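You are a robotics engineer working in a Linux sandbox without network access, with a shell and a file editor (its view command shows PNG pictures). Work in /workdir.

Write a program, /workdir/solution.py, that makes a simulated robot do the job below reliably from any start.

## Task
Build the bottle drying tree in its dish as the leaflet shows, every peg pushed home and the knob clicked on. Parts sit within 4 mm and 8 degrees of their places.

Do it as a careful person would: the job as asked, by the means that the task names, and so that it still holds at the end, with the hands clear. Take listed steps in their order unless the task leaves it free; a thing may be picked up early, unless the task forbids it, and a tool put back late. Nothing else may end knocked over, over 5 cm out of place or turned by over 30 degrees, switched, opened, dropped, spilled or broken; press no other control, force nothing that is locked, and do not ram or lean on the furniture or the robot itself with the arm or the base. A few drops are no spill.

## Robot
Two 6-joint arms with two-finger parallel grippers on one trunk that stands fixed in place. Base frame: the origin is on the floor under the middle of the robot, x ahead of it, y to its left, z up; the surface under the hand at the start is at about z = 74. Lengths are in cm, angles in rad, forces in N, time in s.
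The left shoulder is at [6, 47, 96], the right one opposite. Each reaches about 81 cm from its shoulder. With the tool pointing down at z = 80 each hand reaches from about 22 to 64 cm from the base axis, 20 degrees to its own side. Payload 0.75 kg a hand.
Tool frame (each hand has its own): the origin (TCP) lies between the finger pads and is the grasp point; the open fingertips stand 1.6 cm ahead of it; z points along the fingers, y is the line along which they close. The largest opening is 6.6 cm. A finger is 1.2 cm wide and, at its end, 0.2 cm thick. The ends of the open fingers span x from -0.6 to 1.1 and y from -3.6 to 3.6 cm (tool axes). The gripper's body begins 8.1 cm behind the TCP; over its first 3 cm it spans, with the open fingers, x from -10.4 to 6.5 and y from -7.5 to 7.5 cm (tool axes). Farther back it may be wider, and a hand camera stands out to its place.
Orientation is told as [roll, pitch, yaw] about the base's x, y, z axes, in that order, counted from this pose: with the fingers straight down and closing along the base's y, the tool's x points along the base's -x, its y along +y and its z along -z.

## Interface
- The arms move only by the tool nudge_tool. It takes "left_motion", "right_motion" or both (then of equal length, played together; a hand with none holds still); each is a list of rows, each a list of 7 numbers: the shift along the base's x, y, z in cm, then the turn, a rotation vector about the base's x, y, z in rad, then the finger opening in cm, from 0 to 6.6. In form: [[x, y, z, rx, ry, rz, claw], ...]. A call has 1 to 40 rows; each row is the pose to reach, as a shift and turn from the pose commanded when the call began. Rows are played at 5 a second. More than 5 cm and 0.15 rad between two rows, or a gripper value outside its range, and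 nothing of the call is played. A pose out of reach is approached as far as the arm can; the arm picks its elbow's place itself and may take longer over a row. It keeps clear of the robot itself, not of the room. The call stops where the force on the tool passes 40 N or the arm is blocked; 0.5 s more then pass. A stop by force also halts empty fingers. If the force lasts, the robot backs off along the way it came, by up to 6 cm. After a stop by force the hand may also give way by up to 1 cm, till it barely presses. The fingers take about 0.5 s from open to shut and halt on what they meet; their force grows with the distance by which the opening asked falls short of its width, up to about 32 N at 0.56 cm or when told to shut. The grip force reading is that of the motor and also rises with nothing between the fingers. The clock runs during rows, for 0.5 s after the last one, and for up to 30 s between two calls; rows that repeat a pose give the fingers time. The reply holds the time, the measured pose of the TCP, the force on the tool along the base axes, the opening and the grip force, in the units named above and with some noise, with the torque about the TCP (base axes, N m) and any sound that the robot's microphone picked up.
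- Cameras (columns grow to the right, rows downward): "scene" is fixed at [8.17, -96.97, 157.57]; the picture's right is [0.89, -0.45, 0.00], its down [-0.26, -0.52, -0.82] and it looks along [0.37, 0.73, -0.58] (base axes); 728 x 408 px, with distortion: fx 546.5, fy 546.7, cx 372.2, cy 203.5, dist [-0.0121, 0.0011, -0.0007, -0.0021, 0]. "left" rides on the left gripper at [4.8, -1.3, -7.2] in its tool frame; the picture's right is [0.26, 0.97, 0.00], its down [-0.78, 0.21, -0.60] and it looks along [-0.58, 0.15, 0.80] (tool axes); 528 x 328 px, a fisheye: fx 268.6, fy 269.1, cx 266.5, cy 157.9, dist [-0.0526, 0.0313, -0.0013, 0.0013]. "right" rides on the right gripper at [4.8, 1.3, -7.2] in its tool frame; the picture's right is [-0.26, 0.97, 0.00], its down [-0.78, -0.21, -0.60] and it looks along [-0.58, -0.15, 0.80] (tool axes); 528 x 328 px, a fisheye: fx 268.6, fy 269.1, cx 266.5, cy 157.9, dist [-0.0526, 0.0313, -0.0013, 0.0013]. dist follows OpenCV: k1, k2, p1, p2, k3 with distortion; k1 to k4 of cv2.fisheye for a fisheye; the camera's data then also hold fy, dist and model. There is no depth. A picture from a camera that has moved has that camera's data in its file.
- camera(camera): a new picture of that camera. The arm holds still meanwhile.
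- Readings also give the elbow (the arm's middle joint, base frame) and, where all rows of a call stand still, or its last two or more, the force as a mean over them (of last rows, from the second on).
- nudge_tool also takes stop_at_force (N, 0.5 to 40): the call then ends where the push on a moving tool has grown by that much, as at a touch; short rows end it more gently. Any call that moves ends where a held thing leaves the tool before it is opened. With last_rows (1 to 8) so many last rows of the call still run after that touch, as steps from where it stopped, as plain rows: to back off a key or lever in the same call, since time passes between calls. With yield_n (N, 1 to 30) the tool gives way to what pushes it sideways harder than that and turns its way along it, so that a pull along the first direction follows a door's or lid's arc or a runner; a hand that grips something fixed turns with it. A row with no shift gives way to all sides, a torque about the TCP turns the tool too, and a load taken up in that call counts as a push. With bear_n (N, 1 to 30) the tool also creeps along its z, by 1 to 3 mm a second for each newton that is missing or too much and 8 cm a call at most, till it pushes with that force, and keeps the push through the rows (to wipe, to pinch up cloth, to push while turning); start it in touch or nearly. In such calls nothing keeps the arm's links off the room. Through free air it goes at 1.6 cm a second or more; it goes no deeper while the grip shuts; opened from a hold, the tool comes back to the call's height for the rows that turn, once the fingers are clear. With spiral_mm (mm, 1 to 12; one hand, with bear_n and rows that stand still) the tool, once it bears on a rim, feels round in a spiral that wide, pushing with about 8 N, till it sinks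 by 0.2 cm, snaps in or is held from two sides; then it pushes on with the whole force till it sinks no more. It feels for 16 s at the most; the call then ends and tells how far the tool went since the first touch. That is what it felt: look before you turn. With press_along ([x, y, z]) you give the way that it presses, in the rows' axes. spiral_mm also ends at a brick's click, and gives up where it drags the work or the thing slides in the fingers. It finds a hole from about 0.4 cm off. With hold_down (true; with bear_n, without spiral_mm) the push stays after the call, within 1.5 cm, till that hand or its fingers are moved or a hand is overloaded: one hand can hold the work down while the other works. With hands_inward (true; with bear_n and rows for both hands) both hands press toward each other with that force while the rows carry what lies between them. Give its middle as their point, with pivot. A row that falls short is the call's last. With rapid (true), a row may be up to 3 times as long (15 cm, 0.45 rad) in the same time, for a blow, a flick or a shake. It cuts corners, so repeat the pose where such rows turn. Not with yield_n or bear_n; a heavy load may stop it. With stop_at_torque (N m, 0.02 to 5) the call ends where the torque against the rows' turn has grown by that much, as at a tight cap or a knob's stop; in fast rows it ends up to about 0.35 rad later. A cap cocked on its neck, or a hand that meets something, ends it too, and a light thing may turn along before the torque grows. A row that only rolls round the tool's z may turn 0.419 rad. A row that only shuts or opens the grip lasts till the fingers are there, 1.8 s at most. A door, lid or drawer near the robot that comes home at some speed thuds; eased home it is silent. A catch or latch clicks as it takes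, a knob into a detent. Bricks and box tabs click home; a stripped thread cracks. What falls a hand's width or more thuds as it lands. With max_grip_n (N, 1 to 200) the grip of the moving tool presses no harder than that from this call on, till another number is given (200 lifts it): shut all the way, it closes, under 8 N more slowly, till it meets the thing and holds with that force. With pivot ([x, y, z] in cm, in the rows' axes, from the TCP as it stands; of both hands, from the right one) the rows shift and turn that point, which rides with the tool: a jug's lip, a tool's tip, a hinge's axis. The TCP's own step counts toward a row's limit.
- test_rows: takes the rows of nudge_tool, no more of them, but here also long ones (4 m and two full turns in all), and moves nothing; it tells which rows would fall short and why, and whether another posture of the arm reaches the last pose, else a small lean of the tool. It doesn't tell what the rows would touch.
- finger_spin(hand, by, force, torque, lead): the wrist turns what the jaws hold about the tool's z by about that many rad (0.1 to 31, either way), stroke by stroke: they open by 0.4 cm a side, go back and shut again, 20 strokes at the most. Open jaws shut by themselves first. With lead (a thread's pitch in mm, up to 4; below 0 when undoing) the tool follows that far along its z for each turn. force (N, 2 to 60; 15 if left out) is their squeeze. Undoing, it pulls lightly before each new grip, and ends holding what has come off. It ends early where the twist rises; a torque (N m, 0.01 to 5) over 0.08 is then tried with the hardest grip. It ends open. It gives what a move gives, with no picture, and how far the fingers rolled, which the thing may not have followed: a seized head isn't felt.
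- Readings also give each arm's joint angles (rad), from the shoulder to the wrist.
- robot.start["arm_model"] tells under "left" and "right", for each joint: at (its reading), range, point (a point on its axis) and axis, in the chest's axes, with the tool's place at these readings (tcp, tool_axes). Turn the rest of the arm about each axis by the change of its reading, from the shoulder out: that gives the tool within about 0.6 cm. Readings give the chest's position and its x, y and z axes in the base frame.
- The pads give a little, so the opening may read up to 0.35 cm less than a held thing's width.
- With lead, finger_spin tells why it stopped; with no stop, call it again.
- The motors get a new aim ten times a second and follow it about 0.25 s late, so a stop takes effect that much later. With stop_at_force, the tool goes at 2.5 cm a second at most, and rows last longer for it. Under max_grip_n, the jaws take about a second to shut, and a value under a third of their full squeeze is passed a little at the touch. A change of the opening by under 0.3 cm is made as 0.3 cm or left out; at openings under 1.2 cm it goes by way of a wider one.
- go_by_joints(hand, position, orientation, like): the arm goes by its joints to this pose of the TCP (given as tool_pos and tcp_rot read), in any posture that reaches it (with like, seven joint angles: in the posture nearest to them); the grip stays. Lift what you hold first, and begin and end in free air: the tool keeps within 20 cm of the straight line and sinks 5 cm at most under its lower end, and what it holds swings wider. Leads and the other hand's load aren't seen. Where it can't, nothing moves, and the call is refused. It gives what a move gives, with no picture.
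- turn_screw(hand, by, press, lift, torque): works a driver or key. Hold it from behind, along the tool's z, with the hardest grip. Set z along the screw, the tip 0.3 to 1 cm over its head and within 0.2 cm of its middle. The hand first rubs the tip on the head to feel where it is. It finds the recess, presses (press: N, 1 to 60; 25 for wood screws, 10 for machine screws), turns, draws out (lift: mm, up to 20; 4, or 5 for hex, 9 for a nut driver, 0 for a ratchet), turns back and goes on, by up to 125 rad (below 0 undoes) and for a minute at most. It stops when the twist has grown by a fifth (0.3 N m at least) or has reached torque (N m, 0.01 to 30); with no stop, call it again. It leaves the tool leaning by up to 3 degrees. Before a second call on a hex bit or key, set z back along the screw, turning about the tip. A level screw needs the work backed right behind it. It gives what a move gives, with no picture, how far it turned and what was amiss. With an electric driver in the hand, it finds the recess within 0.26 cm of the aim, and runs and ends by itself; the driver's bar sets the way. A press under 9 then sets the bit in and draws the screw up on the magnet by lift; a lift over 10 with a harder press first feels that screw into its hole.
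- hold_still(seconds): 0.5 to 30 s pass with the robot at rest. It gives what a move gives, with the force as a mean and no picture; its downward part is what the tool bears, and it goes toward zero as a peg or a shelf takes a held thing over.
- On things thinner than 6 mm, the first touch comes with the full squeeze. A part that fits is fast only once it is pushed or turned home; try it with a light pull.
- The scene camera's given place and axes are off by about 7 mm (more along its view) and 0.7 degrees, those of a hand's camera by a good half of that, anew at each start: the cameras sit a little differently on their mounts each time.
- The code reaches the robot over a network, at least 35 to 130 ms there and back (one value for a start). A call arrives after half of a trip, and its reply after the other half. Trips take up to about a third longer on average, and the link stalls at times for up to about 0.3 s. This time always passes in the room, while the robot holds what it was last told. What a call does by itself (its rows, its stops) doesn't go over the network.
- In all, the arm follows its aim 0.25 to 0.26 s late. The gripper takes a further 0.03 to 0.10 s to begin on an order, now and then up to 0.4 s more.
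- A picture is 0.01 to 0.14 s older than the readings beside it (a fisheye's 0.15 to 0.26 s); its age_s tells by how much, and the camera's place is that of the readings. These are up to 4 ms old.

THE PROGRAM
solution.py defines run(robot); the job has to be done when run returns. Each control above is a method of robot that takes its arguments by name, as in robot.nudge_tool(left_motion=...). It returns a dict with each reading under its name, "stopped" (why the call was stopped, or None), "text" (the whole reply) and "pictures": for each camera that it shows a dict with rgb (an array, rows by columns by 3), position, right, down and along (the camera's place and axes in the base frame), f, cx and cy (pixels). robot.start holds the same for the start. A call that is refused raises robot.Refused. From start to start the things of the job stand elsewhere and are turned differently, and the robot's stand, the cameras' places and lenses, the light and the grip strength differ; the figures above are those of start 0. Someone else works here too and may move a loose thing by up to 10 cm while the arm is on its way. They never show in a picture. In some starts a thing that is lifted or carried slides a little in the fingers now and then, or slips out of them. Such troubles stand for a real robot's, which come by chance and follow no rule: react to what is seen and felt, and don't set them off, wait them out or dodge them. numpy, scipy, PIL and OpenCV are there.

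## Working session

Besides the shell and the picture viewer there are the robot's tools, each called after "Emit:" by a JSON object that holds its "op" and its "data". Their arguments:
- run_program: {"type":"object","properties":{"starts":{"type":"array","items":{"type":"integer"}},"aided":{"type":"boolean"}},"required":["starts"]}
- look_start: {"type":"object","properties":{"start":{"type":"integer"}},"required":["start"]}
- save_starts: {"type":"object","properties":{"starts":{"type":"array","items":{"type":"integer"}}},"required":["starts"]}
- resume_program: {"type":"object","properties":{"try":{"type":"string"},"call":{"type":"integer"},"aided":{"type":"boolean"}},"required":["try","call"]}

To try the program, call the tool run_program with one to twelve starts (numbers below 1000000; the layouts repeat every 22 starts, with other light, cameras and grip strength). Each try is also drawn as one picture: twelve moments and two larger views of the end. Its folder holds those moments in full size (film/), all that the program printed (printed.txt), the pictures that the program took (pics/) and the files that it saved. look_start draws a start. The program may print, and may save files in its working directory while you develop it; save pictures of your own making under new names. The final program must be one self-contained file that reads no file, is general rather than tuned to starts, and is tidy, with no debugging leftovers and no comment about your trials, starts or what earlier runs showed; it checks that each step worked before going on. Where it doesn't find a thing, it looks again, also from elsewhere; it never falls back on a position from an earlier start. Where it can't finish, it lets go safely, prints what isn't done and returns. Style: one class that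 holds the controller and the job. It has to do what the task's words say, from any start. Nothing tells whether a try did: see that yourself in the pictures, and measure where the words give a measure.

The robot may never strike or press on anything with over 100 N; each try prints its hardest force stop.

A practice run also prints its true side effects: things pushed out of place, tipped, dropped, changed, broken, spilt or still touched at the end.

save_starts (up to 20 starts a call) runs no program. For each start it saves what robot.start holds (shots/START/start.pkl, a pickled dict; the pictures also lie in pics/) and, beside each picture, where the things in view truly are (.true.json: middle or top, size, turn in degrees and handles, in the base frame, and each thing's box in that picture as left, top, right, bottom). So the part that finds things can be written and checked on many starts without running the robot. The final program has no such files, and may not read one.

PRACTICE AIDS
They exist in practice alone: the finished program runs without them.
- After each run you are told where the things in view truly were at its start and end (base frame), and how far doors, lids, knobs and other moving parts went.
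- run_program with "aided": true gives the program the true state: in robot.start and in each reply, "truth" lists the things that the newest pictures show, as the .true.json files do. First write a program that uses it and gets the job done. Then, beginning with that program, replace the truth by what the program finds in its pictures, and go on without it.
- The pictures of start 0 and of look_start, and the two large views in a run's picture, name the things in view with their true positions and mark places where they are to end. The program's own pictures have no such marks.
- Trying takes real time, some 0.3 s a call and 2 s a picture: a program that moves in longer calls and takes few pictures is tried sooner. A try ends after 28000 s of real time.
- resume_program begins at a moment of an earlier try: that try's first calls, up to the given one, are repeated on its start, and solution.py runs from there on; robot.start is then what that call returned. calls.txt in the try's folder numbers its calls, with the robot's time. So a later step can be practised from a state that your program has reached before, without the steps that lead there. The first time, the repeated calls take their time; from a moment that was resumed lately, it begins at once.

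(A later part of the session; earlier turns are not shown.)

```bash
cd /workdir; cat src/20_eyes.py
```

```text
    # ---------------------------------------------------------------- pictures

    @staticmethod
    def given_camera(picture):
        u, _, v = np.linalg.svd(np.column_stack([picture["right"], picture["down"], picture["along"]]))
        return pose(u @ v, picture["position"])

    @staticmethod
    def true_mount(arm):
        return nudged(arm.mount, arm.errors[12:18])

    def camera(self, view):
        return self.true_tool(view.arm, view.q) @ self.true_mount(view.arm)

    @staticmethod
    def pixels(view, points):
        """Where points in the camera's frame show in the fisheye picture."""
        lens, k = view.lens, view.lens["dist"]
        radius = np.hypot(points[..., 0], points[..., 1]) + 1e-9
        angle = np.arctan2(radius, points[..., 2])
        square = np.minimum(angle, 1.4) ** 2
        scale = angle * (1 + square * (k[0] + square * (k[1] + square * (k[2] + square * k[3])))) / radius
        return points[..., :2] * scale[..., None] * [lens["f"], lens["fy"]] + [lens["cx"], lens["cy"]]

    @staticmethod
    def sample(image, places):
        places = np.asarray(places, np.float32)
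        return cv2.remap(image, places, None, cv2.INTER_LINEAR, borderMode=cv2.BORDER_CONSTANT)

    def look(self, arm):
        picture = self.robot.camera(camera=arm.name)["pictures"][arm.name]
        return self.new_view(arm, picture, self.width(arm))

    def new_view(self, arm, picture, width):
        """A picture with its edge and colour maps."""
        q = self.solve(arm, self.given_camera(picture) @ inverse(arm.mount))
        if arm.seen_at is not None:
            keep = np.exp(-0.05 - abs(q - arm.seen_at) / 0.15)
            slots = np.arange(arm.slot + 6, arm.slot + 12)
            arm.errors[6:12] *= keep
            self.doubt[slots] *= keep[:, None]
            self.doubt[:, slots] *= keep
            self.doubt[slots, slots] += (1 - keep ** 2) * WOBBLE ** 2
        arm.seen_at = q
        image = cv2.GaussianBlur(picture["rgb"].astype(np.float32), (0, 0), 0.6)
        logs = np.log(image + 12)
        gx, gy = (cv2.Sobel(logs, -1, *order, scale=1 / 8) for order in ((1, 0), (0, 1)))
        xx, xy, yy = (gx * gx).sum(2), (gx * gy).sum(2), (gy * gy).sum(2)
        slant = cv2.GaussianBlur(np.dstack([xx - yy, 2 * xy]) / (xx + yy + 0.006)[..., None], (0, 0), 0.8)
        red, green, blue = np.moveaxis(logs, 2, 0)
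        colour = {"red": np.clip((red - 2 * green + blue - 0.15) / 0.25, 0, 1),
                  "teal": np.clip((green - red - 0.05) / 0.2, 0, 1), "pale": blue,
                  "cream": np.clip((green - red + 0.3) / 0.1, 0, 1) * np.clip((image[..., 1] - 55) / 35, 0, 1)}
        light = cv2.GaussianBlur((picture["rgb"].astype(np.float32) / 255) ** GAMMA, (0, 0), 0.6)
        view = Record(arm=arm, q=q, lens=picture, width=width, image=image, light=light, slant=slant, colour=colour)
        view.clear = self.clear_of_fingers(view)
        return view

    @staticmethod
    def finger_lines(width):
        """Points on the three straight sides of each finger's outline, and their tangents."""
        points, tangents = [], []
        for side in (-1, 1):
            y = width / 2
            for a, b, count in (([-1.98, y + 0.485, -3.38], [-0.2, y, 1.62], 20),
                                ([-0.2, y, 1.62], [0.78, y, 1.62], 10),
                                ([0.78, y + 0.19, 1.62], [1.375, y + 1.505, -1.38], 20)):
                a, b = np.multiply(a, [1, side, 1]), np.multiply(b, [1, side, 1])
                points.append(a + np.linspace(0.1, 0.9, count)[:, None] * (b - a))
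                tangents.append(np.tile(side * unit(b - a), (count, 1)))
        return np.vstack(points), np.vstack(tangents)

    def clear_of_fingers(self, view, sides=(-1, 1)):
        clear = np.zeros(view.image.shape[:2], np.uint8)
        clear[3:-3, 3:-3] = 1
        tip = [(-0.2, 0, 1.62), (0.78, 0, 1.62), (0.78, 0.19, 1.62)]
        root = [(-1.98, 0.48, -3.4), (1.8, 0.48, -3.4), (1.65, 2.1, -2.7)]
        heel = [(-3.2, 0.8, -7), (2.2, 0.6, -7), (1.7, 3.6, -3), (-1.7, 4.2, -3.2), (2.2, 4.6, -5), (-2, 4.6, -7)]
        share = np.linspace(0, 1, 5)[:, None, None, None]
        for side in sides:
            for corners in (tip + root, root + heel):
                corners = (np.array(corners) + [0, view.width / 2, 0]) * [1, side, 1]
                points = (corners[:, None] * share + corners[None] * (1 - share)).reshape(-1, 3)
                outline = self.pixels(view, carry(inverse(self.true_mount(view.arm)), points))
                cv2.fillConvexPoly(clear, cv2.convexHull(np.round(outline).astype(np.int32)), 0)
        return cv2.erode(clear, np.ones((7, 7), np.uint8)).astype(np.float32)

    def normals(self, view, points, tangents):
        places = self.pixels(view, points)
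        along = self.pixels(view, points + 0.02 * tangents) - places
        length = np.linalg.norm(along, axis=1) + 1e-9
        return places, np.c_[-along[:, 1], along[:, 0]] / length[:, None], length / 0.02

    def nearest_edges(self, view, places, normals, reach):
        """For each place, the offset along its normal of the likeliest edge, and that edge's strength."""
        offsets = np.arange(-reach - 1, reach + 1.01, 0.5)
        lines = places[:, None] + normals[:, None] * offsets[:, None]
        along = np.c_[-normals[:, 1], normals[:, 0]][:, None]
        profile = sum(self.sample(view.light, lines + k * along) for k in (-1, 0, 1)) / 3
        profile *= 255 / GAMMA * (profile.mean(1, keepdims=True) + 0.002) ** (1 / GAMMA - 1)
        slope = np.linalg.norm(profile[:, 2:] - profile[:, :-2], axis=2)
        middle, offsets = slope[:, 1:-1], offsets[2:-2]
        merit = np.sqrt(middle) * (middle >= slope[:, 2:]) * (middle > slope[:, :-2]) * np.exp(-(offsets / reach) ** 2)
        best, rows = merit.argmax(1), np.arange(len(places))
        a, b, c = (slope[rows, best + k] for k in range(3))
        return offsets[best] + 0.25 * (a - c) / np.minimum(a - 2 * b + c, -1e-6), b * (merit.max(1) > 0)

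    def align(self, view, outline, frame, spread, reaches, guess=np.zeros(6)):
        """Fits a model's edges to the picture.

        outline(frame) gives the visible edge points and tangents in the model's own frame, frame is the
        model's expected pose in the camera's frame and spread the covariance of that. Returns the twist
        that fits, its information, and the share of points that lie on an edge.
        """
        twist, prior = np.array(guess, float), np.linalg.inv(spread)
        for reach in reaches:
            trial = nudged(frame, twist)
            points, tangents = outline(trial)
            if len(points) < 12:
                return None
            places, normals, _ = self.normals(view, carry(trial, points), tangents @ trial[:3, :3].T)
            offsets, strength = self.nearest_edges(view, places, normals, reach)
            targets = places + normals * offsets[:, None]
            for _ in range(3):
                trial = nudged(frame, twist)
                seen = carry(trial, points)
                places = self.pixels(view, seen)
                misses = ((targets - places) * normals).sum(1)
                slope = np.stack([((self.pixels(view, seen + 1e-3 * e) - places) * normals).sum(1) * 1e3
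                                  for e in np.eye(3)], 1)
                slope = np.c_[np.cross(seen - trial[:3, 3], slope), slope]
                weights = np.clip((strength - 3) / 12, 0, 1) / (1 + (3 * misses / reach) ** 2) / (0.4 * reach) ** 2
                information = slope.T @ (slope * weights[:, None])
                evidence = slope.T @ (weights * misses) + information @ twist
                twist = np.linalg.solve(information + prior, evidence)
        return Record(twist=twist, information=information, evidence=evidence, points=points, count=len(points),
                      share=np.mean((abs(misses) < 1.0) & (strength > 5)), surprise=twist @ prior @ twist)

    def absorb(self, slope, fit, noise):
        """Kalman update of the arms' errors and the parts' poses from one fit."""
        linked = self.doubt @ slope.T
        gain = linked @ np.linalg.inv(np.eye(6) + fit.information @ (slope @ linked + noise))
        change = gain @ fit.evidence
        self.doubt -= gain @ fit.information @ linked.T
        self.doubt = (self.doubt + self.doubt.T) / 2
        for arm in self.arms.values():
            arm.errors += change[arm.slot:arm.slot + 21]
        for part in self.parts:
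            part.frame = nudged(part.frame, change[part.slot:part.slot + 6])

    def find_fingers(self, view):
        """Learns from the outline of the open fingers how the camera sits on the hand; two views have to agree."""
        arm = view.arm
        points, tangents = self.finger_lines(view.width)
        frame = inverse(self.true_mount(arm))
        seen = carry(frame, points)
        _, normals, _ = self.normals(view, seen, tangents @ frame[:3, :3].T)
        axis = np.arange(-1.3, 1.31, 0.08)
        shifts = np.stack(np.meshgrid(axis, axis, axis[::2]), -1).reshape(-1, 3)
        places = self.pixels(view, seen + shifts[:, None])
        grey = np.log(view.image.sum(2) + 30)
        contrast = np.clip(self.sample(grey, places - 2.5 * normals) - self.sample(grey, places + 2.5 * normals),
                           -1.2, 1.2).sum(1)
        slope = np.zeros((6, len(self.doubt)))
        slope[:, arm.slot + 12:arm.slot + 18] = -both(frame[:3, :3]) @ lever(-self.true_mount(arm)[:3, 3])
        noise = np.diag(np.repeat([0.002, 0.03], 3) ** 2)
        fit = self.align(view, lambda _: (points, tangents), frame, slope @ self.doubt @ slope.T + noise,
                         (5, 4, 3, 2, 2), np.r_[0, 0, 0, shifts[contrast.argmax()]])
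        if fit.share < 0.88:
            return False
        arm.pads_seen.append(carry(nudged(frame, fit.twist), PAD))
        if not any(np.linalg.norm(pad - arm.pads_seen[-1]) < 0.12 for pad in arm.pads_seen[:-1]):
            return False
        self.absorb(slope, fit, noise)
        view.clear = self.clear_of_fingers(view)
        return True

    # ---------------------------------------------------------------- parts

    def detach(self, part, doubt):
        """Drops all that ties a part's pose to earlier pictures."""
        own = slice(part.slot, part.slot + 6)
        self.doubt[own] = 0
        self.doubt[:, own] = 0
        self.doubt[own, own] = doubt

    def forget(self, part, shift=3.0, yaw=1.0):
        """Knows no more of a part than that it rests near its pose, on the board or beside it."""
        lean, height = {"peg": (0.02, 0.03), "dish": (0.003, 0.03)}.get(part.kind, (0.003, 0.6))
        if tilt_of(part.frame) > 0.1:
            lean, height = 0.12, 0.6
        self.detach(part, np.diag(np.square([lean, lean, 0.001, 0, 0, height])))
        self.loosen(part, shift, yaw)

    def loosen(self, part, shift, yaw):
        """Allows for a loose part having been moved; what is built on the dish goes along with it."""
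        own = part.slot + np.arange(2, 5)
        self.doubt[own, own] += np.square([yaw if part.keyed else 0.2 * yaw * (tilt_of(part.frame) > 0.1), shift, shift])
        if part is self.dish:
            for member in self.built:
                self.attach(member, member.parent, raised(member.seat, member.proud), PLAY[member.kind])

    def attach(self, part, parent, seat, play):
        """Ties a part's pose to that of another, but for some play about and along its own axes."""
        part.frame = parent.frame @ seat
        link, axes = lever(part.frame[:3, 3] - parent.frame[:3, 3]), both(part.frame[:3, :3])
        own, theirs = slice(part.slot, part.slot + 6), slice(parent.slot, parent.slot + 6)
        self.doubt[own] = link @ self.doubt[theirs]
        self.doubt[:, own] = self.doubt[:, theirs] @ link.T
        self.doubt[own, own] += axes @ np.diag(np.square(play)) @ axes.T

    @staticmethod
    def solids(part):
        return SHAPES[part.kind][:None if part.keyed else 1] + SHAPES["holder"] * part.rack

    def outliner(self, view, part, solids=None):
        """The function that gives the visible edges of a part's solids for a pose in the camera's frame."""
        to_camera, other = inverse(self.camera(view)), self.other(view.arm)
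        blockers = [(blocker, to_camera @ self.place_of(blocker))
                    for blocker in self.those(None, "loose", "held", "built") if blocker is not part]
        balls = placed(to_camera, self.arm_balls(other, self.joints(other), self.width(other)))

        def outline(frame):
            eye = inverse(frame)[:3, 3]
            step = np.clip(np.linalg.norm(eye - UP * BOUNDS[part.kind][0]) / 100, 0.1, 0.3)
            points, tangents = map(np.vstack, zip(*(edges(solid, eye, step) for solid in solids or self.solids(part))))
            seen = carry(frame, points)
            ranges = np.linalg.norm(seen, axis=1)[:, None]
            rays = seen / ranges
            places, _, stretch = self.normals(view, seen, tangents @ frame[:3, :3].T)
            shown = (self.sample(view.clear, places[None])[0] > 0.99) & (stretch * ranges[:, 0] > 60)
            shown &= ~shadowed(seen, balls)
            for blocker, place in [(part, frame)] + blockers:
                height, radius = BOUNDS[blocker.kind]
                middle = carry(place, UP * height)
                near = np.flatnonzero(shown & (np.linalg.norm(np.cross(rays, middle), axis=1) < radius))
                if len(near):
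                    lengths = np.minimum(ranges[near], np.linalg.norm(middle) + radius) - SIGHT_STEPS
                    sight = carry(inverse(place), rays[near, None] * lengths[..., None])
                    for solid in self.solids(blocker):
                        shown[near] &= ~contains(solid, sight).any(1)
            return points[shown], tangents[shown]

        return outline

    def sweep(self, view, outline, frame, spread, turns, scope=np.inf):
        """The twist, out of these turns with shifts across the picture, that fits best, and its merit."""
        distance = np.linalg.norm(frame[:3, 3])
        across = np.linalg.svd(frame[None, :3, 3])[2][1:]
        flat = across @ spread[3:, 3:] @ across.T + np.eye(2) * (distance / 270) ** 2
        limit = min(3.2 * np.sqrt(np.linalg.eigvalsh(flat)[1]), distance / 5, scope)
        axis = np.arange(0, limit, max(distance / 200, limit / 22))
        grid = np.stack(np.meshgrid(*[np.r_[-axis[:0:-1], axis]] * 2), -1).reshape(-1, 2)
        surprise = (grid @ np.linalg.inv(flat) * grid).sum(1)
        shifts, surprise = grid[surprise < 12] @ across, surprise[surprise < 12]
        slant, best = view.slant * view.clear[..., None], (np.zeros(6), -np.inf)
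        for twist in turns:
            trial = nudged(frame, twist)
            points, tangents = outline(trial)
            if len(points) < 12:
                continue
            seen = carry(trial, points)
            places, normals, _ = self.normals(view, seen, tangents @ trial[:3, :3].T)
            middle = seen.mean(0)
            moved = places + (self.pixels(view, middle + shifts) - self.pixels(view, middle))[:, None]
            wanted = np.c_[normals[:, 0] ** 2 - normals[:, 1] ** 2, 2 * normals[:, 0] * normals[:, 1]]
            merit = (self.sample(slant, moved) * wanted).sum(2).mean(1) - 0.004 * surprise
            if merit.max() > best[1]:
                best = (twist + np.r_[0, 0, 0, shifts[merit.argmax()]], merit.max())
        return best

    def sway(self, arm, q, point):
        """The matrix that tells how a point fixed to an arm's camera turns and shifts with the arm's errors."""
        tool = self.true_tool(arm, q)
        joints, eye = self.jacobian(arm, q + arm.errors[:6], point), (tool @ self.true_mount(arm))[:3, 3]
        slope = np.zeros((6, len(self.doubt)))
        slope[:, arm.slot:arm.slot + 21] = np.hstack([joints, joints, lever(point - eye) @ both(tool[:3, :3]),
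                                                      np.eye(6)[:, 3:]])
        return slope

    def creamy(self, view, frame, points):
        """Whether a part's colour is cream between those of its edges that are above its foot."""
        core = points[points[:, 2] > 1.6] * [0.5, 0.5, 0.9]
        return len(core) > 0 and self.sample(view.colour["cream"], self.pixels(view, carry(frame, core))[None]).mean() > 0.6

    def fit_part(self, view, part, scope=np.inf):
        """Fits a part that stands, or that the other hand holds, near where it is expected.

        None if too little of it would show.
        """
        camera, place, other = self.camera(view), self.place_of(part), self.other(view.arm)
        frame, outline = inverse(camera) @ place, self.outliner(view, part)
        if len(outline(frame)[0]) < 30:
            return None
        noise = np.diag(np.repeat([0.004, 0.001 * np.linalg.norm(frame[:3, 3])], 3) ** 2)
        noise[3:, 3:] += (0.02 / BOUNDS[part.kind][1] + 0.015 * (part.kind == "peg")) ** 2 * np.outer(frame[:3, 3], frame[:3, 3])
        slope = -self.sway(view.arm, view.q, place[:3, 3])
        if part.state == "held":
            slope += self.sway(other, self.joints(other), place[:3, 3])
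            noise += np.diag(np.repeat([0.03, 0.05], 3) ** 2)
        else:
            slope[:, part.slot:part.slot + 6] = np.eye(6)
        slope = both(camera[:3, :3].T) @ slope
        if part.kind != "hub" and (part is not self.dish or self.built):
            slope[:3] -= np.outer(frame[:3, 2], frame[:3, 2] @ slope[:3])
        spread = slope @ self.doubt @ slope.T + noise
        axis = frame[:3, 2] if part.kind == "hub" else np.linalg.eigh(spread[:3, :3])[1][:, -1]
        spins = fan(np.sqrt(axis @ spread[:3, :3] @ axis) * (part.kind == "hub" or part.state != "built"), 0.11)
        swing = np.r_[axis, np.cross(axis, -frame[:3, 2] * BOUNDS[part.kind][0])]
        guess, _ = self.sweep(view, outline, frame, spread, np.outer(spins, swing), scope)
        fit = self.align(view, outline, frame, spread, (5, 3.5, 2.5, 2, 2), guess)
        if fit:
            fit.slope, fit.noise = slope, noise
            fit.share *= COLOUR[part.kind] != "pale" or self.creamy(view, nudged(frame, fit.twist), fit.points)
            fit.share -= 0.1 * (len(spins) > 5 and part.state == "built")
        return fit

    def track(self, view, part):
        """Updates a part's pose, and the arm's calibration, from a picture. False if it doesn't show."""
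        fit = self.fit_part(view, part)
        if not fit or fit.count < 30:
            return False
        if fit.share < (CONVINCING if part.state == "glimpsed" else 0.55) or fit.surprise > 40:
            part.misses += fit.count > 60 and fit.share < 0.45
            return False
        self.absorb(fit.slope, fit, fit.noise)
        part.misses = 0
        return True

    def sort_ends(self, view, peg):
        """Turns a lying peg end for end if it fits the picture clearly better so."""
        before, fit = peg.frame, self.fit_part(view, peg)
        peg.frame = swing_about(raised(before, PEG_LENGTH / 2), np.pi) @ before
        rival = self.fit_part(view, peg)
        if fit and rival and rival.share > max(fit.share + 0.06, CONVINCING):
            self.forget(peg, 0.5, 0.3)
        else:
            peg.frame = before

    def track_load(self, view):
        """Fits the held part; between the pads it can only shift along them and turn about their normal."""
        load, to_camera = view.arm.load, inverse(self.true_mount(view.arm))
        slope = lever(load.taken[:3, 3] - carry(to_camera, PAD)) @ both(to_camera[:3, :3])
        if load.part.kind == "peg":
            view = Record(**{**vars(view), "clear": self.clear_of_fingers(view, [np.sign(view.arm.mount[1, 3])])})
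        outline = self.outliner(view, load.part)
        for slack in (0.1, 0.35, 0.9):
            spread = slope @ np.diag(np.square([0.015, slack / 5, 0.03, slack, 0.08, slack])) @ slope.T
            guess, _ = self.sweep(view, outline, load.taken, spread, np.outer(fan(slack / 5, 0.07), slope[:, 1]))
            fit = self.align(view, outline, load.taken, spread, (6, 4, 3, 2, 2), guess)
            if fit and fit.share > 0.6 and fit.surprise < 16:
                load.frame = nudged(load.taken, fit.twist)
                if slack > 0.1:
                    load.taken = load.frame
                return True
        return False

    def key_spin(self, view, frame, outline):
        """By how much a square, in a frame as the camera sees it, is spun about its axis; None if it doesn't show."""
        turns = np.outer(np.arange(-QUARTER / 2, QUARTER / 2, 0.03), np.r_[frame[:3, 2], 0, 0, 0])
        twist, merit = self.sweep(view, outline, frame, np.eye(6) * 0.03 ** 2, turns)
        return twist[:3] @ frame[:3, 2] if merit > 0.1 else None

    def likeliest_rest(self, view, part, place):
        """The pose near a place in which a fallen part's edges fit the picture best."""
        camera, outline = self.camera(view), self.outliner(view, part)
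        for scope in (4.5, 1.5):
            frames = [shifted(rest, place) for rest in rests(part.kind)]
            fits = [self.sweep(view, outline, inverse(camera) @ frame, 9 * np.eye(6), np.zeros((1, 6)), scope)
                    for frame in frames]
            frame, (twist, _) = max(zip(frames, fits), key=lambda entry: entry[1][1])
            shift, ray = camera[:3, :3] @ twist[3:], frame[:3, 3] - camera[:3, 3]
            shift -= (ray + shift) * shift[2] / (ray + shift)[2]
            place = place + shift
        return shifted(frame, shift)

    def spot(self, view, kind, looks):
        """Places on the board, best first, where the colours suggest a part of this kind."""
        (levels, gap), colour, camera = looks[kind], COLOUR[kind], self.camera(view)
        cell = 0.3 if colour == "pale" else 0.6
        ground = np.stack(np.meshgrid(np.arange(19, 72, cell), np.arange(-42, 42, cell) + camera[1, 3], [BOARD]), -1)[:, :, 0]
        away = (ground - camera[:3, 3]) * [1, 1, 0]
        away /= np.linalg.norm(away, axis=2, keepdims=True) + 1e-9
        aside = np.cross(UP, away)
        layers = np.dstack([view.colour[colour], view.clear])

        def at(height, radius, angle):
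            points = ground + UP * height + radius * (np.cos(angle) * aside + np.sin(angle) * away)
            return np.moveaxis(self.sample(layers, self.pixels(view, carry(inverse(camera), points))), 2, 0)

        merit, shown, count = 0, 0, 0
        for height, radius in levels:
            for angle in np.arange(0, 6.2, np.pi if len(levels) > 3 else np.pi / 4):
                inside, inside_clear = at(height, radius, angle)
                outside, outside_clear = at(height, levels[0][1] + gap, angle)
                weight = inside_clear * outside_clear
                merit, shown, count = merit + weight * np.clip(inside - outside, -1, 0.8), shown + weight, count + 1
        merit = (merit / np.maximum(shown, 0.7 * count)).astype(np.float32)
        size = 2 * int(2.0 / cell) + 1
        merit = cv2.GaussianBlur(merit, (0, 0), 0.8)
        peaks = (merit == cv2.dilate(merit, np.ones((size, size), np.uint8))) & (merit > 0.33)
        return ground[peaks][np.argsort(-merit[peaks])]
```

```bash
cd /workdir; cat src/25_survey.py
```

```text
    # ---------------------------------------------------------------- finding the parts

    def watch(self, arm):
        """Takes a picture and updates all that it shows; the view's "found" lists the parts that it confirms.

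        A peg alone says little about the tree's pose, so the tree's pegs are fitted only after one of its hubs.
        """
        view = self.look(arm)
        if not arm.knows_fingers and view.width > 5:
            arm.knows_fingers = self.find_fingers(view)
        view.found = [arm.load.part] if arm.load and self.track_load(view) else []
        eye = self.camera(view)[:3, 3]
        near = [(np.linalg.norm(part.frame[:3, 3] - eye), part) for part in self.those(None, "glimpsed", "loose", "built")]
        twigs = self.those("peg", "built")
        for distance, part in sorted(near, key=lambda entry: (entry[1] in twigs, entry[0] / BOUNDS[entry[1].kind][1])):
            if part.kind == "holder" or distance > 30 + 2 * FOOTPRINT[part.kind]:
                continue
            if part in twigs and not any(found in self.built for found in view.found if found.state != "held"):
                continue
            if part.kind == "peg" and tilt_of(part.frame) > LYING and part.frame[2, 3] < BOARD + 3:
                self.sort_ends(view, part)
            if self.track(view, part):
                view.found.append(part)
                if part.state == "glimpsed" and np.linalg.norm(eye - part.seen_from) > 4:
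                    part.state, part.sought, part.astray = "loose", False, False
                if part.state != "built" and not self.plausible(part.kind, part.frame[:3, 3], part):
                    part.state = "missing"
            elif part.misses >= 2 and part.state != "built":
                part.state = "missing"
            elif part.misses >= 2 and part.kind == "hub":
                part.misses = 0
                self.loosen(self.dish, 0.3, 0.3)
        other = self.other(arm)
        if other.load and other.load.part.kind != "peg" and other.way_out is not None:
            self.track(view, other.load.part)
        self.discover(view)
        return view

    def leaflet_foot(self):
        """The leaflet stands behind the pegs' holders and the dish."""
        holders = sorted(part.frame[0, 3] for part in self.those(None, "loose") if part.rack or part.kind == "holder")
        return max([50.0, self.dish.frame[0, 3] + FOOTPRINT["dish"]] + [x + 8.5 for x in holders[-2:-1]])

    def plausible(self, kind, place, skip=None):
        """Whether a part could be at a place: near the dish, not in another of its kind, nor in the leaflet."""
        twin = any(np.linalg.norm(part.frame[:2, 3] - place[:2]) < FOOTPRINT[kind]
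                   for part in self.those(kind, "glimpsed", "loose") if part is not skip)
        ahead, aside, _ = place - self.dish.frame[:3, 3]
        near = ahead < 22 and abs(aside) < 55
        return kind == "dish" or near and not twin and (kind == "peg" or place[0] < self.leaflet_foot() - 1)

    def vacant(self, kind, place, margin, skip=None):
        return all(np.linalg.norm(part.frame[:2, 3] - place[:2]) > FOOTPRINT[kind] + FOOTPRINT[part.kind] + margin
                   for part in self.those(None, "glimpsed", "loose")
                   if part is not skip and (kind, part.kind) != ("peg", "holder"))

    def discover(self, view):
        """Looks for missing parts in a picture, and for those that are astray also lying down."""
        eye = self.camera(view)[:3, 3]
        for kind in COLOUR if view.arm.calibrated else ["dish"]:
            for place in self.spot(view, kind, STANDING)[:10] if self.those(kind, "missing") else ():
                missing = self.those(kind, "missing")
                if missing and self.vacant(kind, place, -1.0) and self.plausible(kind, place):
                    part = min(missing, key=lambda part: np.linalg.norm(part.frame[:3, 3] - place))
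                    self.try_place(view, part, pose(about_z(heading(part.frame)), place))
            for part in [part for part in self.those(kind, "missing") if part.astray and kind in FALLEN][:1]:
                places = self.spot(view, kind, FALLEN)
                hidden = shadowed(places + UP - eye, self.obstacles() - [*eye, -0.3])
                part.rack = False
                for place in [place for place in places[~hidden]
                              if np.linalg.norm(place - eye) < 36 and place[0] < self.leaflet_foot()][:3]:
                    if part.state == "missing" and self.plausible(kind, place):
                        self.try_place(view, part, self.likeliest_rest(view, part, place))

    def try_place(self, view, part, frame):
        """Takes a missing part as glimpsed if its edges show near a pose."""
        before, part.frame, camera = part.frame, frame, self.camera(view)
        part.keyed = part.kind == "hub" or part is self.dish and bool(self.built)
        self.forget(part)
        fit = self.fit_part(view, part, 1.2 + FOOTPRINT[part.kind] / 4)
        if fit and fit.count >= 30 and fit.share > CONVINCING and fit.surprise < 20:
            place = frame[:3, 3] + camera[:3, :3] @ fit.twist[3:]
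            if tilt_of(frame) > LYING or self.vacant(part.kind, place, -0.5):
                self.absorb(fit.slope, fit, fit.noise * 16)
                self.loosen(part, 0.1, 1.0)
                part.state, part.misses, part.seen_from = "glimpsed", 0, camera[:3, 3]
                return
        part.frame = before
        self.loosen(part, 0, 0)

    def inspect(self, arm, target, swing=0.0, lean=0.3, distance=14.0, avoid=()):
        """Goes and looks at a place, keeping clear of some more balls. None if the arm cannot get to a vantage."""
        tool = self.vantage(arm, np.asarray(target, float), swing * arm.sign, lean, distance, avoid)
        if tool is None:
            return None
        if not arm.load:
            arm.opening = OPEN
        try:
            self.travel(arm, tool)
        except Trouble:
            return None
        return self.watch(arm)

    def expect(self, arms, parts):
        """Looks from where the arms are and makes sure that one of these parts is in its place."""
        root = self.dish if parts[0] in self.built else parts[0]
        for _ in range(2):
            if [part for arm in arms for part in self.watch(arm).found if part in parts]:
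                return
            self.loosen(root, 0.8, 0.3)
        root.state = "missing"
        raise Trouble(f"the {parts[0].kind} is not where it was")

    def calibrate(self, arm):
        """Learns an arm's errors by looking at the dish from several sides."""
        self.travel(self.other(arm), self.parking(self.other(arm)))
        sightings = 0
        for k, (swing, lean, distance) in enumerate(CIRCUIT * 3):
            target = DISH_GUESSES[k % len(DISH_GUESSES)] if self.dish.state == "missing" else self.dish.frame[:2, 3]
            view = self.inspect(arm, [*target, BOARD + 2], swing, lean, distance)
            sightings += bool(view and self.dish in view.found)
            arm.calibrated = sightings >= 2
            if sightings >= 3 and arm.knows_fingers:
                return
        raise Trouble("the dish is not to be seen")

    def nearest_arm(self, place):
        return min(self.arms.values(), key=lambda arm: np.linalg.norm(place[:2] - arm.shoulder[:2]) + 15 * bool(arm.load))

    def confirm(self, part):
        """Has a closer look at a part that was glimpsed."""
        for swing in (0.0, 0.5, -0.4):
            target = carry(part.frame, 3 * UP)
            if part.state == "glimpsed":
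                self.inspect(self.nearest_arm(target), target, swing)
        if part.state == "glimpsed":
            part.state = "missing"

    def search(self):
        """Looks over the board, first where missing parts were last; what is still missing then counts as astray."""
        spots = [np.array([x, y, BOARD + 3]) for x, y in BOARD_SPOTS]
        last = [part.frame[:3, 3] for part in self.unfound() if part.seen_from is not None]
        spots = sorted(spots, key=lambda spot: cdist([spot], last).min()) if last else spots
        spots = [place + 3 * UP for place in last[:2]] + spots
        for part in self.unfound():
            part.sought = True
        for k in range(3 * len(spots)):
            if self.those(None, "glimpsed"):
                self.confirm(self.those(None, "glimpsed")[0])
            elif self.unfound() and spots:
                target = spots.pop(0)
                self.inspect(self.nearest_arm(target), target, (0, 0.5, -0.4)[k % 3], 0.3, 19)
        for part in self.unfound():
            part.sought, part.astray = part.astray, True

    def wake(self):
        """Learns what the first pictures tell of the hands, and takes over the arms."""
        for arm in self.arms.values():
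            view = self.new_view(arm, self.robot.start["pictures"][arm.name], self.width(arm))
            arm.knows_fingers = self.find_fingers(view)
            self.take_aim(arm)

    def key_dish(self):
        """Finds which way the dish's post faces; two views have to agree."""
        dish, earlier = self.dish, []
        for swing in (0.0, 0.6, -0.5, 0.3, -0.9, 0.9):
            view = self.inspect(self.nearest_arm(dish.frame[:3, 3]), dish.frame[:3, 3] + 3 * UP, swing, 0.1, 8)
            if not view or dish not in view.found:
                continue
            spin = self.key_spin(view, inverse(self.camera(view)) @ dish.frame, self.outliner(view, dish, SHAPES["dish"][1:]))
            if spin is None:
                continue
            if any(abs(wrapped(spin - other, QUARTER)) < 0.1 for other in earlier):
                dish.frame, dish.keyed = spun(dish.frame, spin), True
                self.loosen(dish, 0, 0.06)
                self.track(view, dish)
                return
            earlier.append(spin)
        raise Trouble("the dish's post is not to be made out")

    def showings(self, arm):
        """Pairs of poses, best first, in which one hand shows the cup's underside to the other's camera."""
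        other, obstacles, found = self.other(arm), self.obstacles(), []
        for place, yaw, lean in product(SHOW_PLACES, (1.0, 1.4), (1.2, 1.5)):
            rotation = hand_turn(yaw * arm.sign, lean)
            tool = pose(rotation, place - rotation @ self.in_hand(arm)[:3, 3])
            cost = self.effort(arm, [tool], 0, obstacles, 4.5)
            if cost == np.inf:
                continue
            shown = np.vstack([obstacles, self.arm_balls(arm, self.joints_for(arm, tool), 1, True)])
            for its_yaw, its_lean in product((1.2, 1.6), (0.9, 1.2, 1.5)):
                rotation = hand_turn(its_yaw * other.sign, its_lean)
                eye = pose(rotation, place - rotation @ [-4, 0, 5])
                slant = np.arccos((eye @ other.mount)[:3, 2] @ (tool @ self.in_hand(arm))[:3, 2])
                found.append((cost + self.effort(other, [eye], OPEN, shown, 1.5) + 4 * slant ** 2, tool, eye))
        return [entry[1:] for entry in sorted(found, key=lambda entry: entry[0]) if entry[0] < np.inf]

    def key_cup(self, arm):
        """Finds which way the square hole under the held cup faces; two views have to agree."""
        other, cup, earlier = self.other(arm), arm.load.part, []
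        other.opening = OPEN
        for tool, eye in self.showings(arm)[:5]:
            self.travel(arm, tool)
            self.watch(arm)
            arm.way_out = tool
            self.travel(other, eye)
            view = self.look(other)
            frame, outline = inverse(self.camera(view)) @ self.place_of(cup), self.outliner(view, cup)
            spread = np.diag(np.repeat([0.03, 0.6], 3) ** 2)
            guess, _ = self.sweep(view, outline, frame, spread, np.zeros((1, 6)))
            fit = self.align(view, outline, frame, spread, (5, 3.5, 2.5, 2, 2), guess)
            spin = self.key_spin(view, nudged(frame, fit.twist), hole_edges) if fit and fit.share > 0.4 else None
            if spin is None:
                continue
            agreeing = [angle for angle in earlier if abs(wrapped(spin - angle, QUARTER)) < 0.15]
            if agreeing:
                spin -= wrapped(spin - agreeing[0], QUARTER) / 2
                arm.load.frame, arm.load.taken = spun(arm.load.frame, spin), spun(arm.load.taken, spin)
                cup.keyed = True
                self.travel(other, self.parking(other))
                return
            earlier.append(spin)
        raise Trouble("the hole under the cup is not to be made out")
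```

```bash
cd /workdir; cat src/30_hands.py
```

```text
    # ---------------------------------------------------------------- handling
    # A task is a record of an arm, a part and the hold on it, and of the part's parent and its seat on that.

    def lose(self, arm):
        """Notes that the held part is gone; unless it sits on the tree, it is somewhere under the hand."""
        part, arm.load = arm.load.part, None
        part.state = "built" if part in self.built else "missing"
        if part.state == "missing":
            part.frame, part.sought, part.astray = pose(place=[*self.tool(arm)[:2, 3], BOARD]), False, True

    def withdraw(self):
        """Brings the hands back into free air, the way they came."""
        arms = [arm for arm in self.arms.values() if arm.way_out is not None]
        for arm in arms:
            if not arm.load and arm.opening == 0:
                self.grip([arm], KIT["peg"].opening)
        goals = [(arm, arm.way_out) for arm in arms]
        for arm in arms:
            arm.way_out = None
        if goals:
            self.slide(goals)

    def take(self, tasks):
        """Grips each task's part, going by what the hand's camera sees on the way."""
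        kit, arms = KIT[tasks[0].part.kind], [task.arm for task in tasks]

        def grasps(back):
            return [(task.arm, raised(task.part.frame @ task.hold, -back)) for task in tasks]

        for k, task in enumerate(tasks):
            task.arm.opening = task.opening
            self.travel(*grasps(kit.retreat)[k])
            task.arm.way_out = self.tool(task.arm)
            self.expect([task.arm], [task.part])
        if any(sideways(goal[:3, 3] - self.tool(arm)[:3, 3], goal[:3, 2]) > 0.6 for arm, goal in grasps(kit.retreat)):
            self.slide(grasps(kit.retreat))
        for arm, goal in grasps(kit.retreat):
            arm.way_out = goal
        self.slide(grasps(3.3))
        self.inch(grasps(2.6))
        for task in tasks:
            self.expect([task.arm], [task.part])
        self.inch(grasps(1.9))
        self.inch(grasps(1.2))
        self.shake([(arm, goal, NO_PUSH) for arm, goal in grasps(0)])
        self.grip(arms, 0)
        if any(self.width(arm) > kit.width + 0.15 for arm in arms):
            self.shake([(arm, self.tool(arm), NO_PUSH) for arm in arms])
        for task in tasks:
            if abs(self.width(task.arm) - kit.width) < 0.35:
                self.note_load(task)
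            else:
                self.grip([task.arm], task.opening)
                task.part.state = "built" if task.part in self.built else "missing"
        if not all(arm.load for arm in arms):
            raise Trouble(f"the fingers did not get the {tasks[0].part.kind}")

    def note_load(self, task):
        """Notes where a gripped part lies in the hand; the pads have centred it between them."""
        arm, part, meant = task.arm, task.part, inverse(task.hold)
        miss = twist_between(meant, inverse(self.tool(arm)) @ part.frame)
        frame = inverse(self.true_mount(arm)) @ nudged(meant, miss * [0, 1, 0, 1, 0, 1])
        if part.state == "loose":
            arm.way_out = shifted(self.tool(arm), 3 * UP)
        if part.rack:
            holder = self.those("holder", "missing")[0]
            self.attach(holder, part, np.eye(4), np.zeros(6))
            holder.state = "loose"
        arm.load = Record(part=part, frame=frame, taken=frame)
        part.state, part.rack = "held", False

    def let_go(self, arms, state):
        for arm in arms:
            arm.way_out = raised(self.tool(arm), -KIT[arm.load.part.kind].retreat)
            opening, arm.load.part.state, arm.load = KIT[arm.load.part.kind].opening, state, None
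        self.grip(arms, opening)
        self.withdraw()

    def put_down(self, arm, frame):
        """Puts the held part on the board."""
        part = arm.load.part

        def goal(height):
            return shifted(frame, height * UP) @ inverse(self.in_hand(arm))

        self.travel(arm, goal(5))
        self.watch(arm)
        if not self.vacant(part.kind, frame[:3, 3], 0):
            raise Trouble("the place is taken")
        arm.way_out = goal(5)
        self.slide([(arm, goal(3.6))])
        for height in (3.0, 2.5, 2.0):
            self.inch([(arm, goal(height))])
        for height in (1.2, 0.5, -0.1):
            self.shake([(arm, goal(height), NO_PUSH)])
        if self.place_of(part)[2, 3] > frame[2, 3] + 0.7:
            raise Trouble(f"the {part.kind} does not go down")
        part.frame, part.keyed = frame, part.kind == "hub"
        self.forget(part, 0.3, 0.05)
        self.let_go([arm], "loose")

    def hand_over(self, arm, tool):
        """Offers the held peg in a pose and takes it with the other hand, to which it is a loose part meanwhile."""
        self.travel(arm, tool)
        self.watch(arm)
        task, load = self.plan_takeover(arm, self.tool(arm)), arm.load
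        if task is None:
            raise Trouble("the other hand cannot get at the peg")
        peg, pivot = load.part, self.tool(arm)[:3, 1]
        peg.frame, peg.state, arm.load, arm.way_out = self.place_of(peg), "loose", None, self.tool(arm)
        swing = np.r_[pivot, np.cross(pivot, peg.frame[:3, 3] - carry(self.tool(arm), PAD))]
        self.detach(peg, np.diag(np.repeat([0.04, 0.5], 3) ** 2) + 0.15 ** 2 * np.outer(swing, swing))
        try:
            self.take([task])
        finally:
            if not task.arm.load:
                peg.state, arm.load, arm.way_out = "held", load, None
        task.arm.way_out, arm.way_out = None, raised(self.tool(arm), -KIT["peg"].retreat)
        self.grip([arm], KIT["peg"].opening)

    def off_seat(self, task):
        """Where a task's part is, in the axes of its seat."""
        return (inverse(task.parent.frame @ task.seat) @ self.place_of(task.part))[:3, 3]

    def over_seat(self, task, height):
        """The tool's pose that has the held part at a height over its seat, as far aside as the task is feeling."""
        return task.parent.frame @ task.seat @ pose(place=[*task.aside, height]) @ inverse(self.in_hand(task.arm))

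    def sight(self, task):
        self.expect(task.eyes, [task.parent] if task.part.kind == "peg" else self.built[::-1] + [self.dish])

    def post_lookout(self, task):
        """Has the other hand watch a task's seat from the side, if it can get there."""
        arm, kit, seated = task.arm, KIT[task.part.kind], self.over_seat(task, 0)
        busy = [self.arm_balls(arm, self.joints_for(arm, tool), kit.opening, True) + [0, 0, 0, 1.5]
                for tool in (seated, raised(seated, -kit.retreat), self.over_seat(task, kit.way + 4))]
        if self.inspect(self.other(arm), carry(task.parent.frame @ task.seat, 2 * UP), 0.0, 0.7, 12, busy):
            task.eyes = [arm, self.other(arm)]

    def line_up(self, tasks):
        """Brings parts down to their seats in small steps, looking at both on the way."""
        way = KIT[tasks[0].part.kind].way

        def goals(gap):
            return [(task.arm, self.over_seat(task, way + gap)) for task in tasks]

        arriving = [task for task in tasks if task.arm.way_out is None]
        for task in arriving:
            self.travel(task.arm, self.over_seat(task, way + 4))
            task.arm.way_out = self.over_seat(task, way + 4)
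            if task.part.kind != "peg":
                self.watch(task.arm)
                self.post_lookout(task)
            self.sight(task)
        if arriving:
            self.slide(goals(2.3))
            self.inch(goals(1.7))
        for _ in range(3):
            before = goals(1.2)
            self.inch(before)
            for task in tasks:
                self.sight(task)
            if all(np.linalg.norm(old[:3, 3] - new[:3, 3]) < 0.4 for (_, old), (_, new) in zip(before, goals(1.2))):
                break
            self.slide(goals(1.8))
        self.inch(goals(0.75))
        self.inch(goals(0.35))
        self.shake([(arm, goal, NO_PUSH) for arm, goal in goals(-0.2)])

    def depth(self, task):
        """How far a task's part has gone onto its seat; not at all if it is beside it.

        A part that has once been well in is caught: if it seems to be aside later, the tree has given way.
        """
        x, y, height = self.off_seat(task)
        depth, aside = KIT[task.part.kind].way - height, np.hypot(x, y)
        task.caught |= depth > 1.2 and aside < 0.4
        return depth * (task.caught or aside < 0.8)

    def entered(self, task):
        return self.depth(task) > np.clip(np.hypot(*self.off_seat(task)[:2]), ENTERED, FIRM)

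    def press(self, tasks, trial):
        """Pushes parts ever harder till they go no further. False if one has not entered under the trial push."""
        kind, self.clicked = tasks[0].part.kind, False
        kit, pushes, stalls = KIT[kind], list(KIT[kind].pushes), 0
        while pushes:
            before = np.array([self.depth(task) for task in tasks])
            self.shake([(task.arm, self.over_seat(task, max(kit.way - depth - 0.45, -0.7)),
                         -pushes[0] * (task.parent.frame @ task.seat)[:3, 2]) for task, depth in zip(tasks, before)])
            depths = np.array([self.depth(task) for task in tasks])
            if not all(map(self.entered, tasks)) and (pushes[0] >= min(trial, pushes[-1]) or not depths.all()):
                return False
            gain = (np.minimum(depths, kit.way) - before).max()
            stalls = (stalls + 1) * (gain < 0.1)
            if kind == "knob" and (self.clicked or depths.min() > kit.way + 0.5):
                break
            if kind == "peg" and stalls >= 3 and depths.min() > kit.way - HOME:
                break
            if gain < 0.25:
                pushes.pop(0)
        return True

    def ease(self, tasks):
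        """Ends the push on parts and looks where they are now."""
        self.relax([task.arm for task in tasks])
        self.loosen(self.dish, 0.1, 0.02)
        for task in tasks:
            for arm in task.eyes:
                self.watch(arm)

    def assemble(self, tasks):
        """Puts parts on their seats at the same time; one that sits there already is gripped and pushed again."""
        outside = [task for task in tasks if task.part.state == "held"]
        sitting = [task for task in tasks if task not in outside]
        for task in tasks:
            task.part.parent, task.part.seat = task.parent, task.seat
        self.loosen(self.dish, 0.1, 0.02)
        try:
            for aside, trial in FEELERS:
                for task in outside:
                    task.aside = aside
                if outside:
                    self.line_up(outside)
                if sitting:
                    self.take(sitting)
                sitting, pressed = [], self.press(tasks, trial)
                outside = [task for task in tasks if not self.entered(task)]
                if pressed:
                    self.ease(tasks)
                    outside = [task for task in tasks if self.depth(task) < FIRM]
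                else:
                    self.relax([task.arm for task in tasks])
                if not outside:
                    break
                self.slide([(task.arm, shifted(self.tool(task.arm), 1.7 * (task.parent.frame @ task.seat)[:3, 2]))
                            for task in outside], 0.5)
                self.loosen(self.dish, 0.1, 0.02)
            else:
                tasks[0].part.keyed = tasks[0].part.kind == "hub"
                self.loosen(self.dish, 0.3, 0.3)
                raise Trouble(f"a {tasks[0].part.kind} does not go onto its seat")
        except Trouble:
            entered = [task for task in tasks if task.arm.load and self.entered(task)]
            if entered:
                self.ease(entered)
            raise
        finally:
            self.leave([task for task in tasks if task.arm.load and self.depth(task) > FIRM])

    def leave(self, tasks):
        """Lets go of parts on their seats and checks how they sit."""
        if not tasks:
            return
        for task in tasks:
            task.part.proud = max(self.off_seat(task)[2], 0)
            task.part.pressings += 1
            self.built += [task.part] * (task.part not in self.built)
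        self.loosen(self.dish, 0.2, 0.03)
        self.let_go([task.arm for task in tasks], "built")
        self.check_seats([arm for task in tasks for arm in task.eyes], [task.part for task in tasks])

    def check_seats(self, arms, parts):
        """Measures by how much built parts stand proud of their seats; only a view from the side shows that one does.

        One that doesn't show on its seat is missing.
        """
        target, doubtful, unseen = carry(parts[0].frame, 3 * UP), list(parts), list(parts)
        nearest = self.nearest_arm(target)
        for swing, arm in [(0.0, None), *product((0.0, 0.7, -0.7), (nearest, self.other(nearest)))]:
            for part in doubtful:
                self.attach(part, part.parent, raised(part.seat, part.proud),
                            np.add(PLAY[part.kind], [0.02, 0.02, 0, 0, 0, 0.4]))
            views = [self.inspect(arm, target, swing, 0.6, 10)] if arm else [self.watch(arm) for arm in arms]
            for view, part in product(filter(None, views), list(doubtful)):
                if part in view.found and part in doubtful:
                    proud = (inverse(part.parent.frame @ part.seat) @ part.frame)[2, 3]
                    sight = unit(carry(part.frame, 3 * UP) - self.camera(view)[:3, 3])
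                    part.proud, unseen = proud * (proud > HOME), [other for other in unseen if other is not part]
                    if not part.proud or arm and sideways(sight, part.frame[:3, 2]) > 0.7:
                        doubtful.remove(part)
            if not doubtful:
                return
            self.loosen(self.dish, 0.5, 0.1)
        for part in unseen:
            self.built.remove(part)
            part.state, part.sought, part.astray = "missing", False, True
        if unseen:
            raise Trouble(f"a {unseen[0].kind} did not stay on its seat")

    def turned(self):
        """By how much the dish has been turned since the first hub went on."""
        return wrapped(heading(self.dish.frame) - heading(self.site))

    def move_tree(self, task, legs):
        """Takes the tree along the board through lists of motions, gripping the top post and lifting its hub a hair.

        A grip with a lead twists the hubs through their play as it closes.
        """
        arm, hub = task.arm, task.part
        self.take([task])
        start = shifted(swing_about(hub.frame, -heading(legs[0][0])) @ self.tool(arm), 0.15 * UP)
        try:
            for motions in legs:
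                self.through({arm.name: self.leading(arm, [motion @ start for motion in motions])})
            end = legs[-1][-1] @ start
            self.shake([(arm, shifted(end, (start[2, 3] - end[2, 3]) * UP), NO_PUSH)])
        finally:
            motion = self.tool(arm) @ inverse(start)
            shift = (motion @ hub.frame - hub.frame)[:3, 3] * [1, 1, 0]
            self.dish.frame = shifted(spun(self.dish.frame, heading(motion)), shift)
            self.loosen(self.dish, 0.5, 0.2)
            if arm.load:
                self.let_go([arm], "built")
        self.expect([arm], [hub])

    def turn_tree(self, hub, angle):
        """Turns the tree as far towards an angle as one stroke goes, and takes back what the dish has strayed.

        The hand rises once the twist binds the posts in their holes, which takes weight off the dish. Dying swings
        at the end centre each hub in its play. The lag is by how many steps the tree tends to fall short.
        """
        tiers, step, before = len(self.those("hub", "built")), KEY_PLAY * np.sign(angle), self.turned()
        stray = (self.dish.frame - self.site)[:3, 3]
        back = -stray / max(np.linalg.norm(stray), 1) * (np.linalg.norm(stray) < 4) * [1, 1, 0]
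        motions = [shifted(swing_about(self.dish.frame, k * step), back * min(k / 6, 1))
                   for k in range(round(angle / step + self.lag) + tiers + 1)]
        task = self.plan_stroke(hub, motions, tiers + 5, (0, tiers + 1))
        if task is None:
            self.barred = np.sign(angle)
            raise Trouble("the tree cannot be turned that way")
        steps = task.count - 1 - tiers
        stroke = [shifted(motions[k], UP * np.interp(k - tiers, (0, 4, 20), RISE)) for k in range(task.lead, task.count)]
        stops = [max(steps + (tiers - k) * (-1) ** k, task.lead) for k in range(tiers + 1)]
        swings = [[motions[round(k)] for k in np.linspace(a, b, abs(b - a) + 1)] for a, b in zip(stops, stops[1:])]
        self.move_tree(task, [stroke] + swings)
        self.lag = np.clip((self.lag + steps - wrapped(self.turned() - before) / step) / 2, 0, 4)

    def draw_near(self, hub):
        """Slides the dish a little towards the robot if the arms would have to stretch too far."""
        shift = self.plan_shift()
        self.site = shifted(self.dish.frame, shift)
        motions = [pose(place=shift * share) for share in np.linspace(0, 1, 12)]
        task = self.plan_stroke(hub, motions, len(motions)) if shift.any() else None
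        if task:
            self.move_tree(task, [motions])
```

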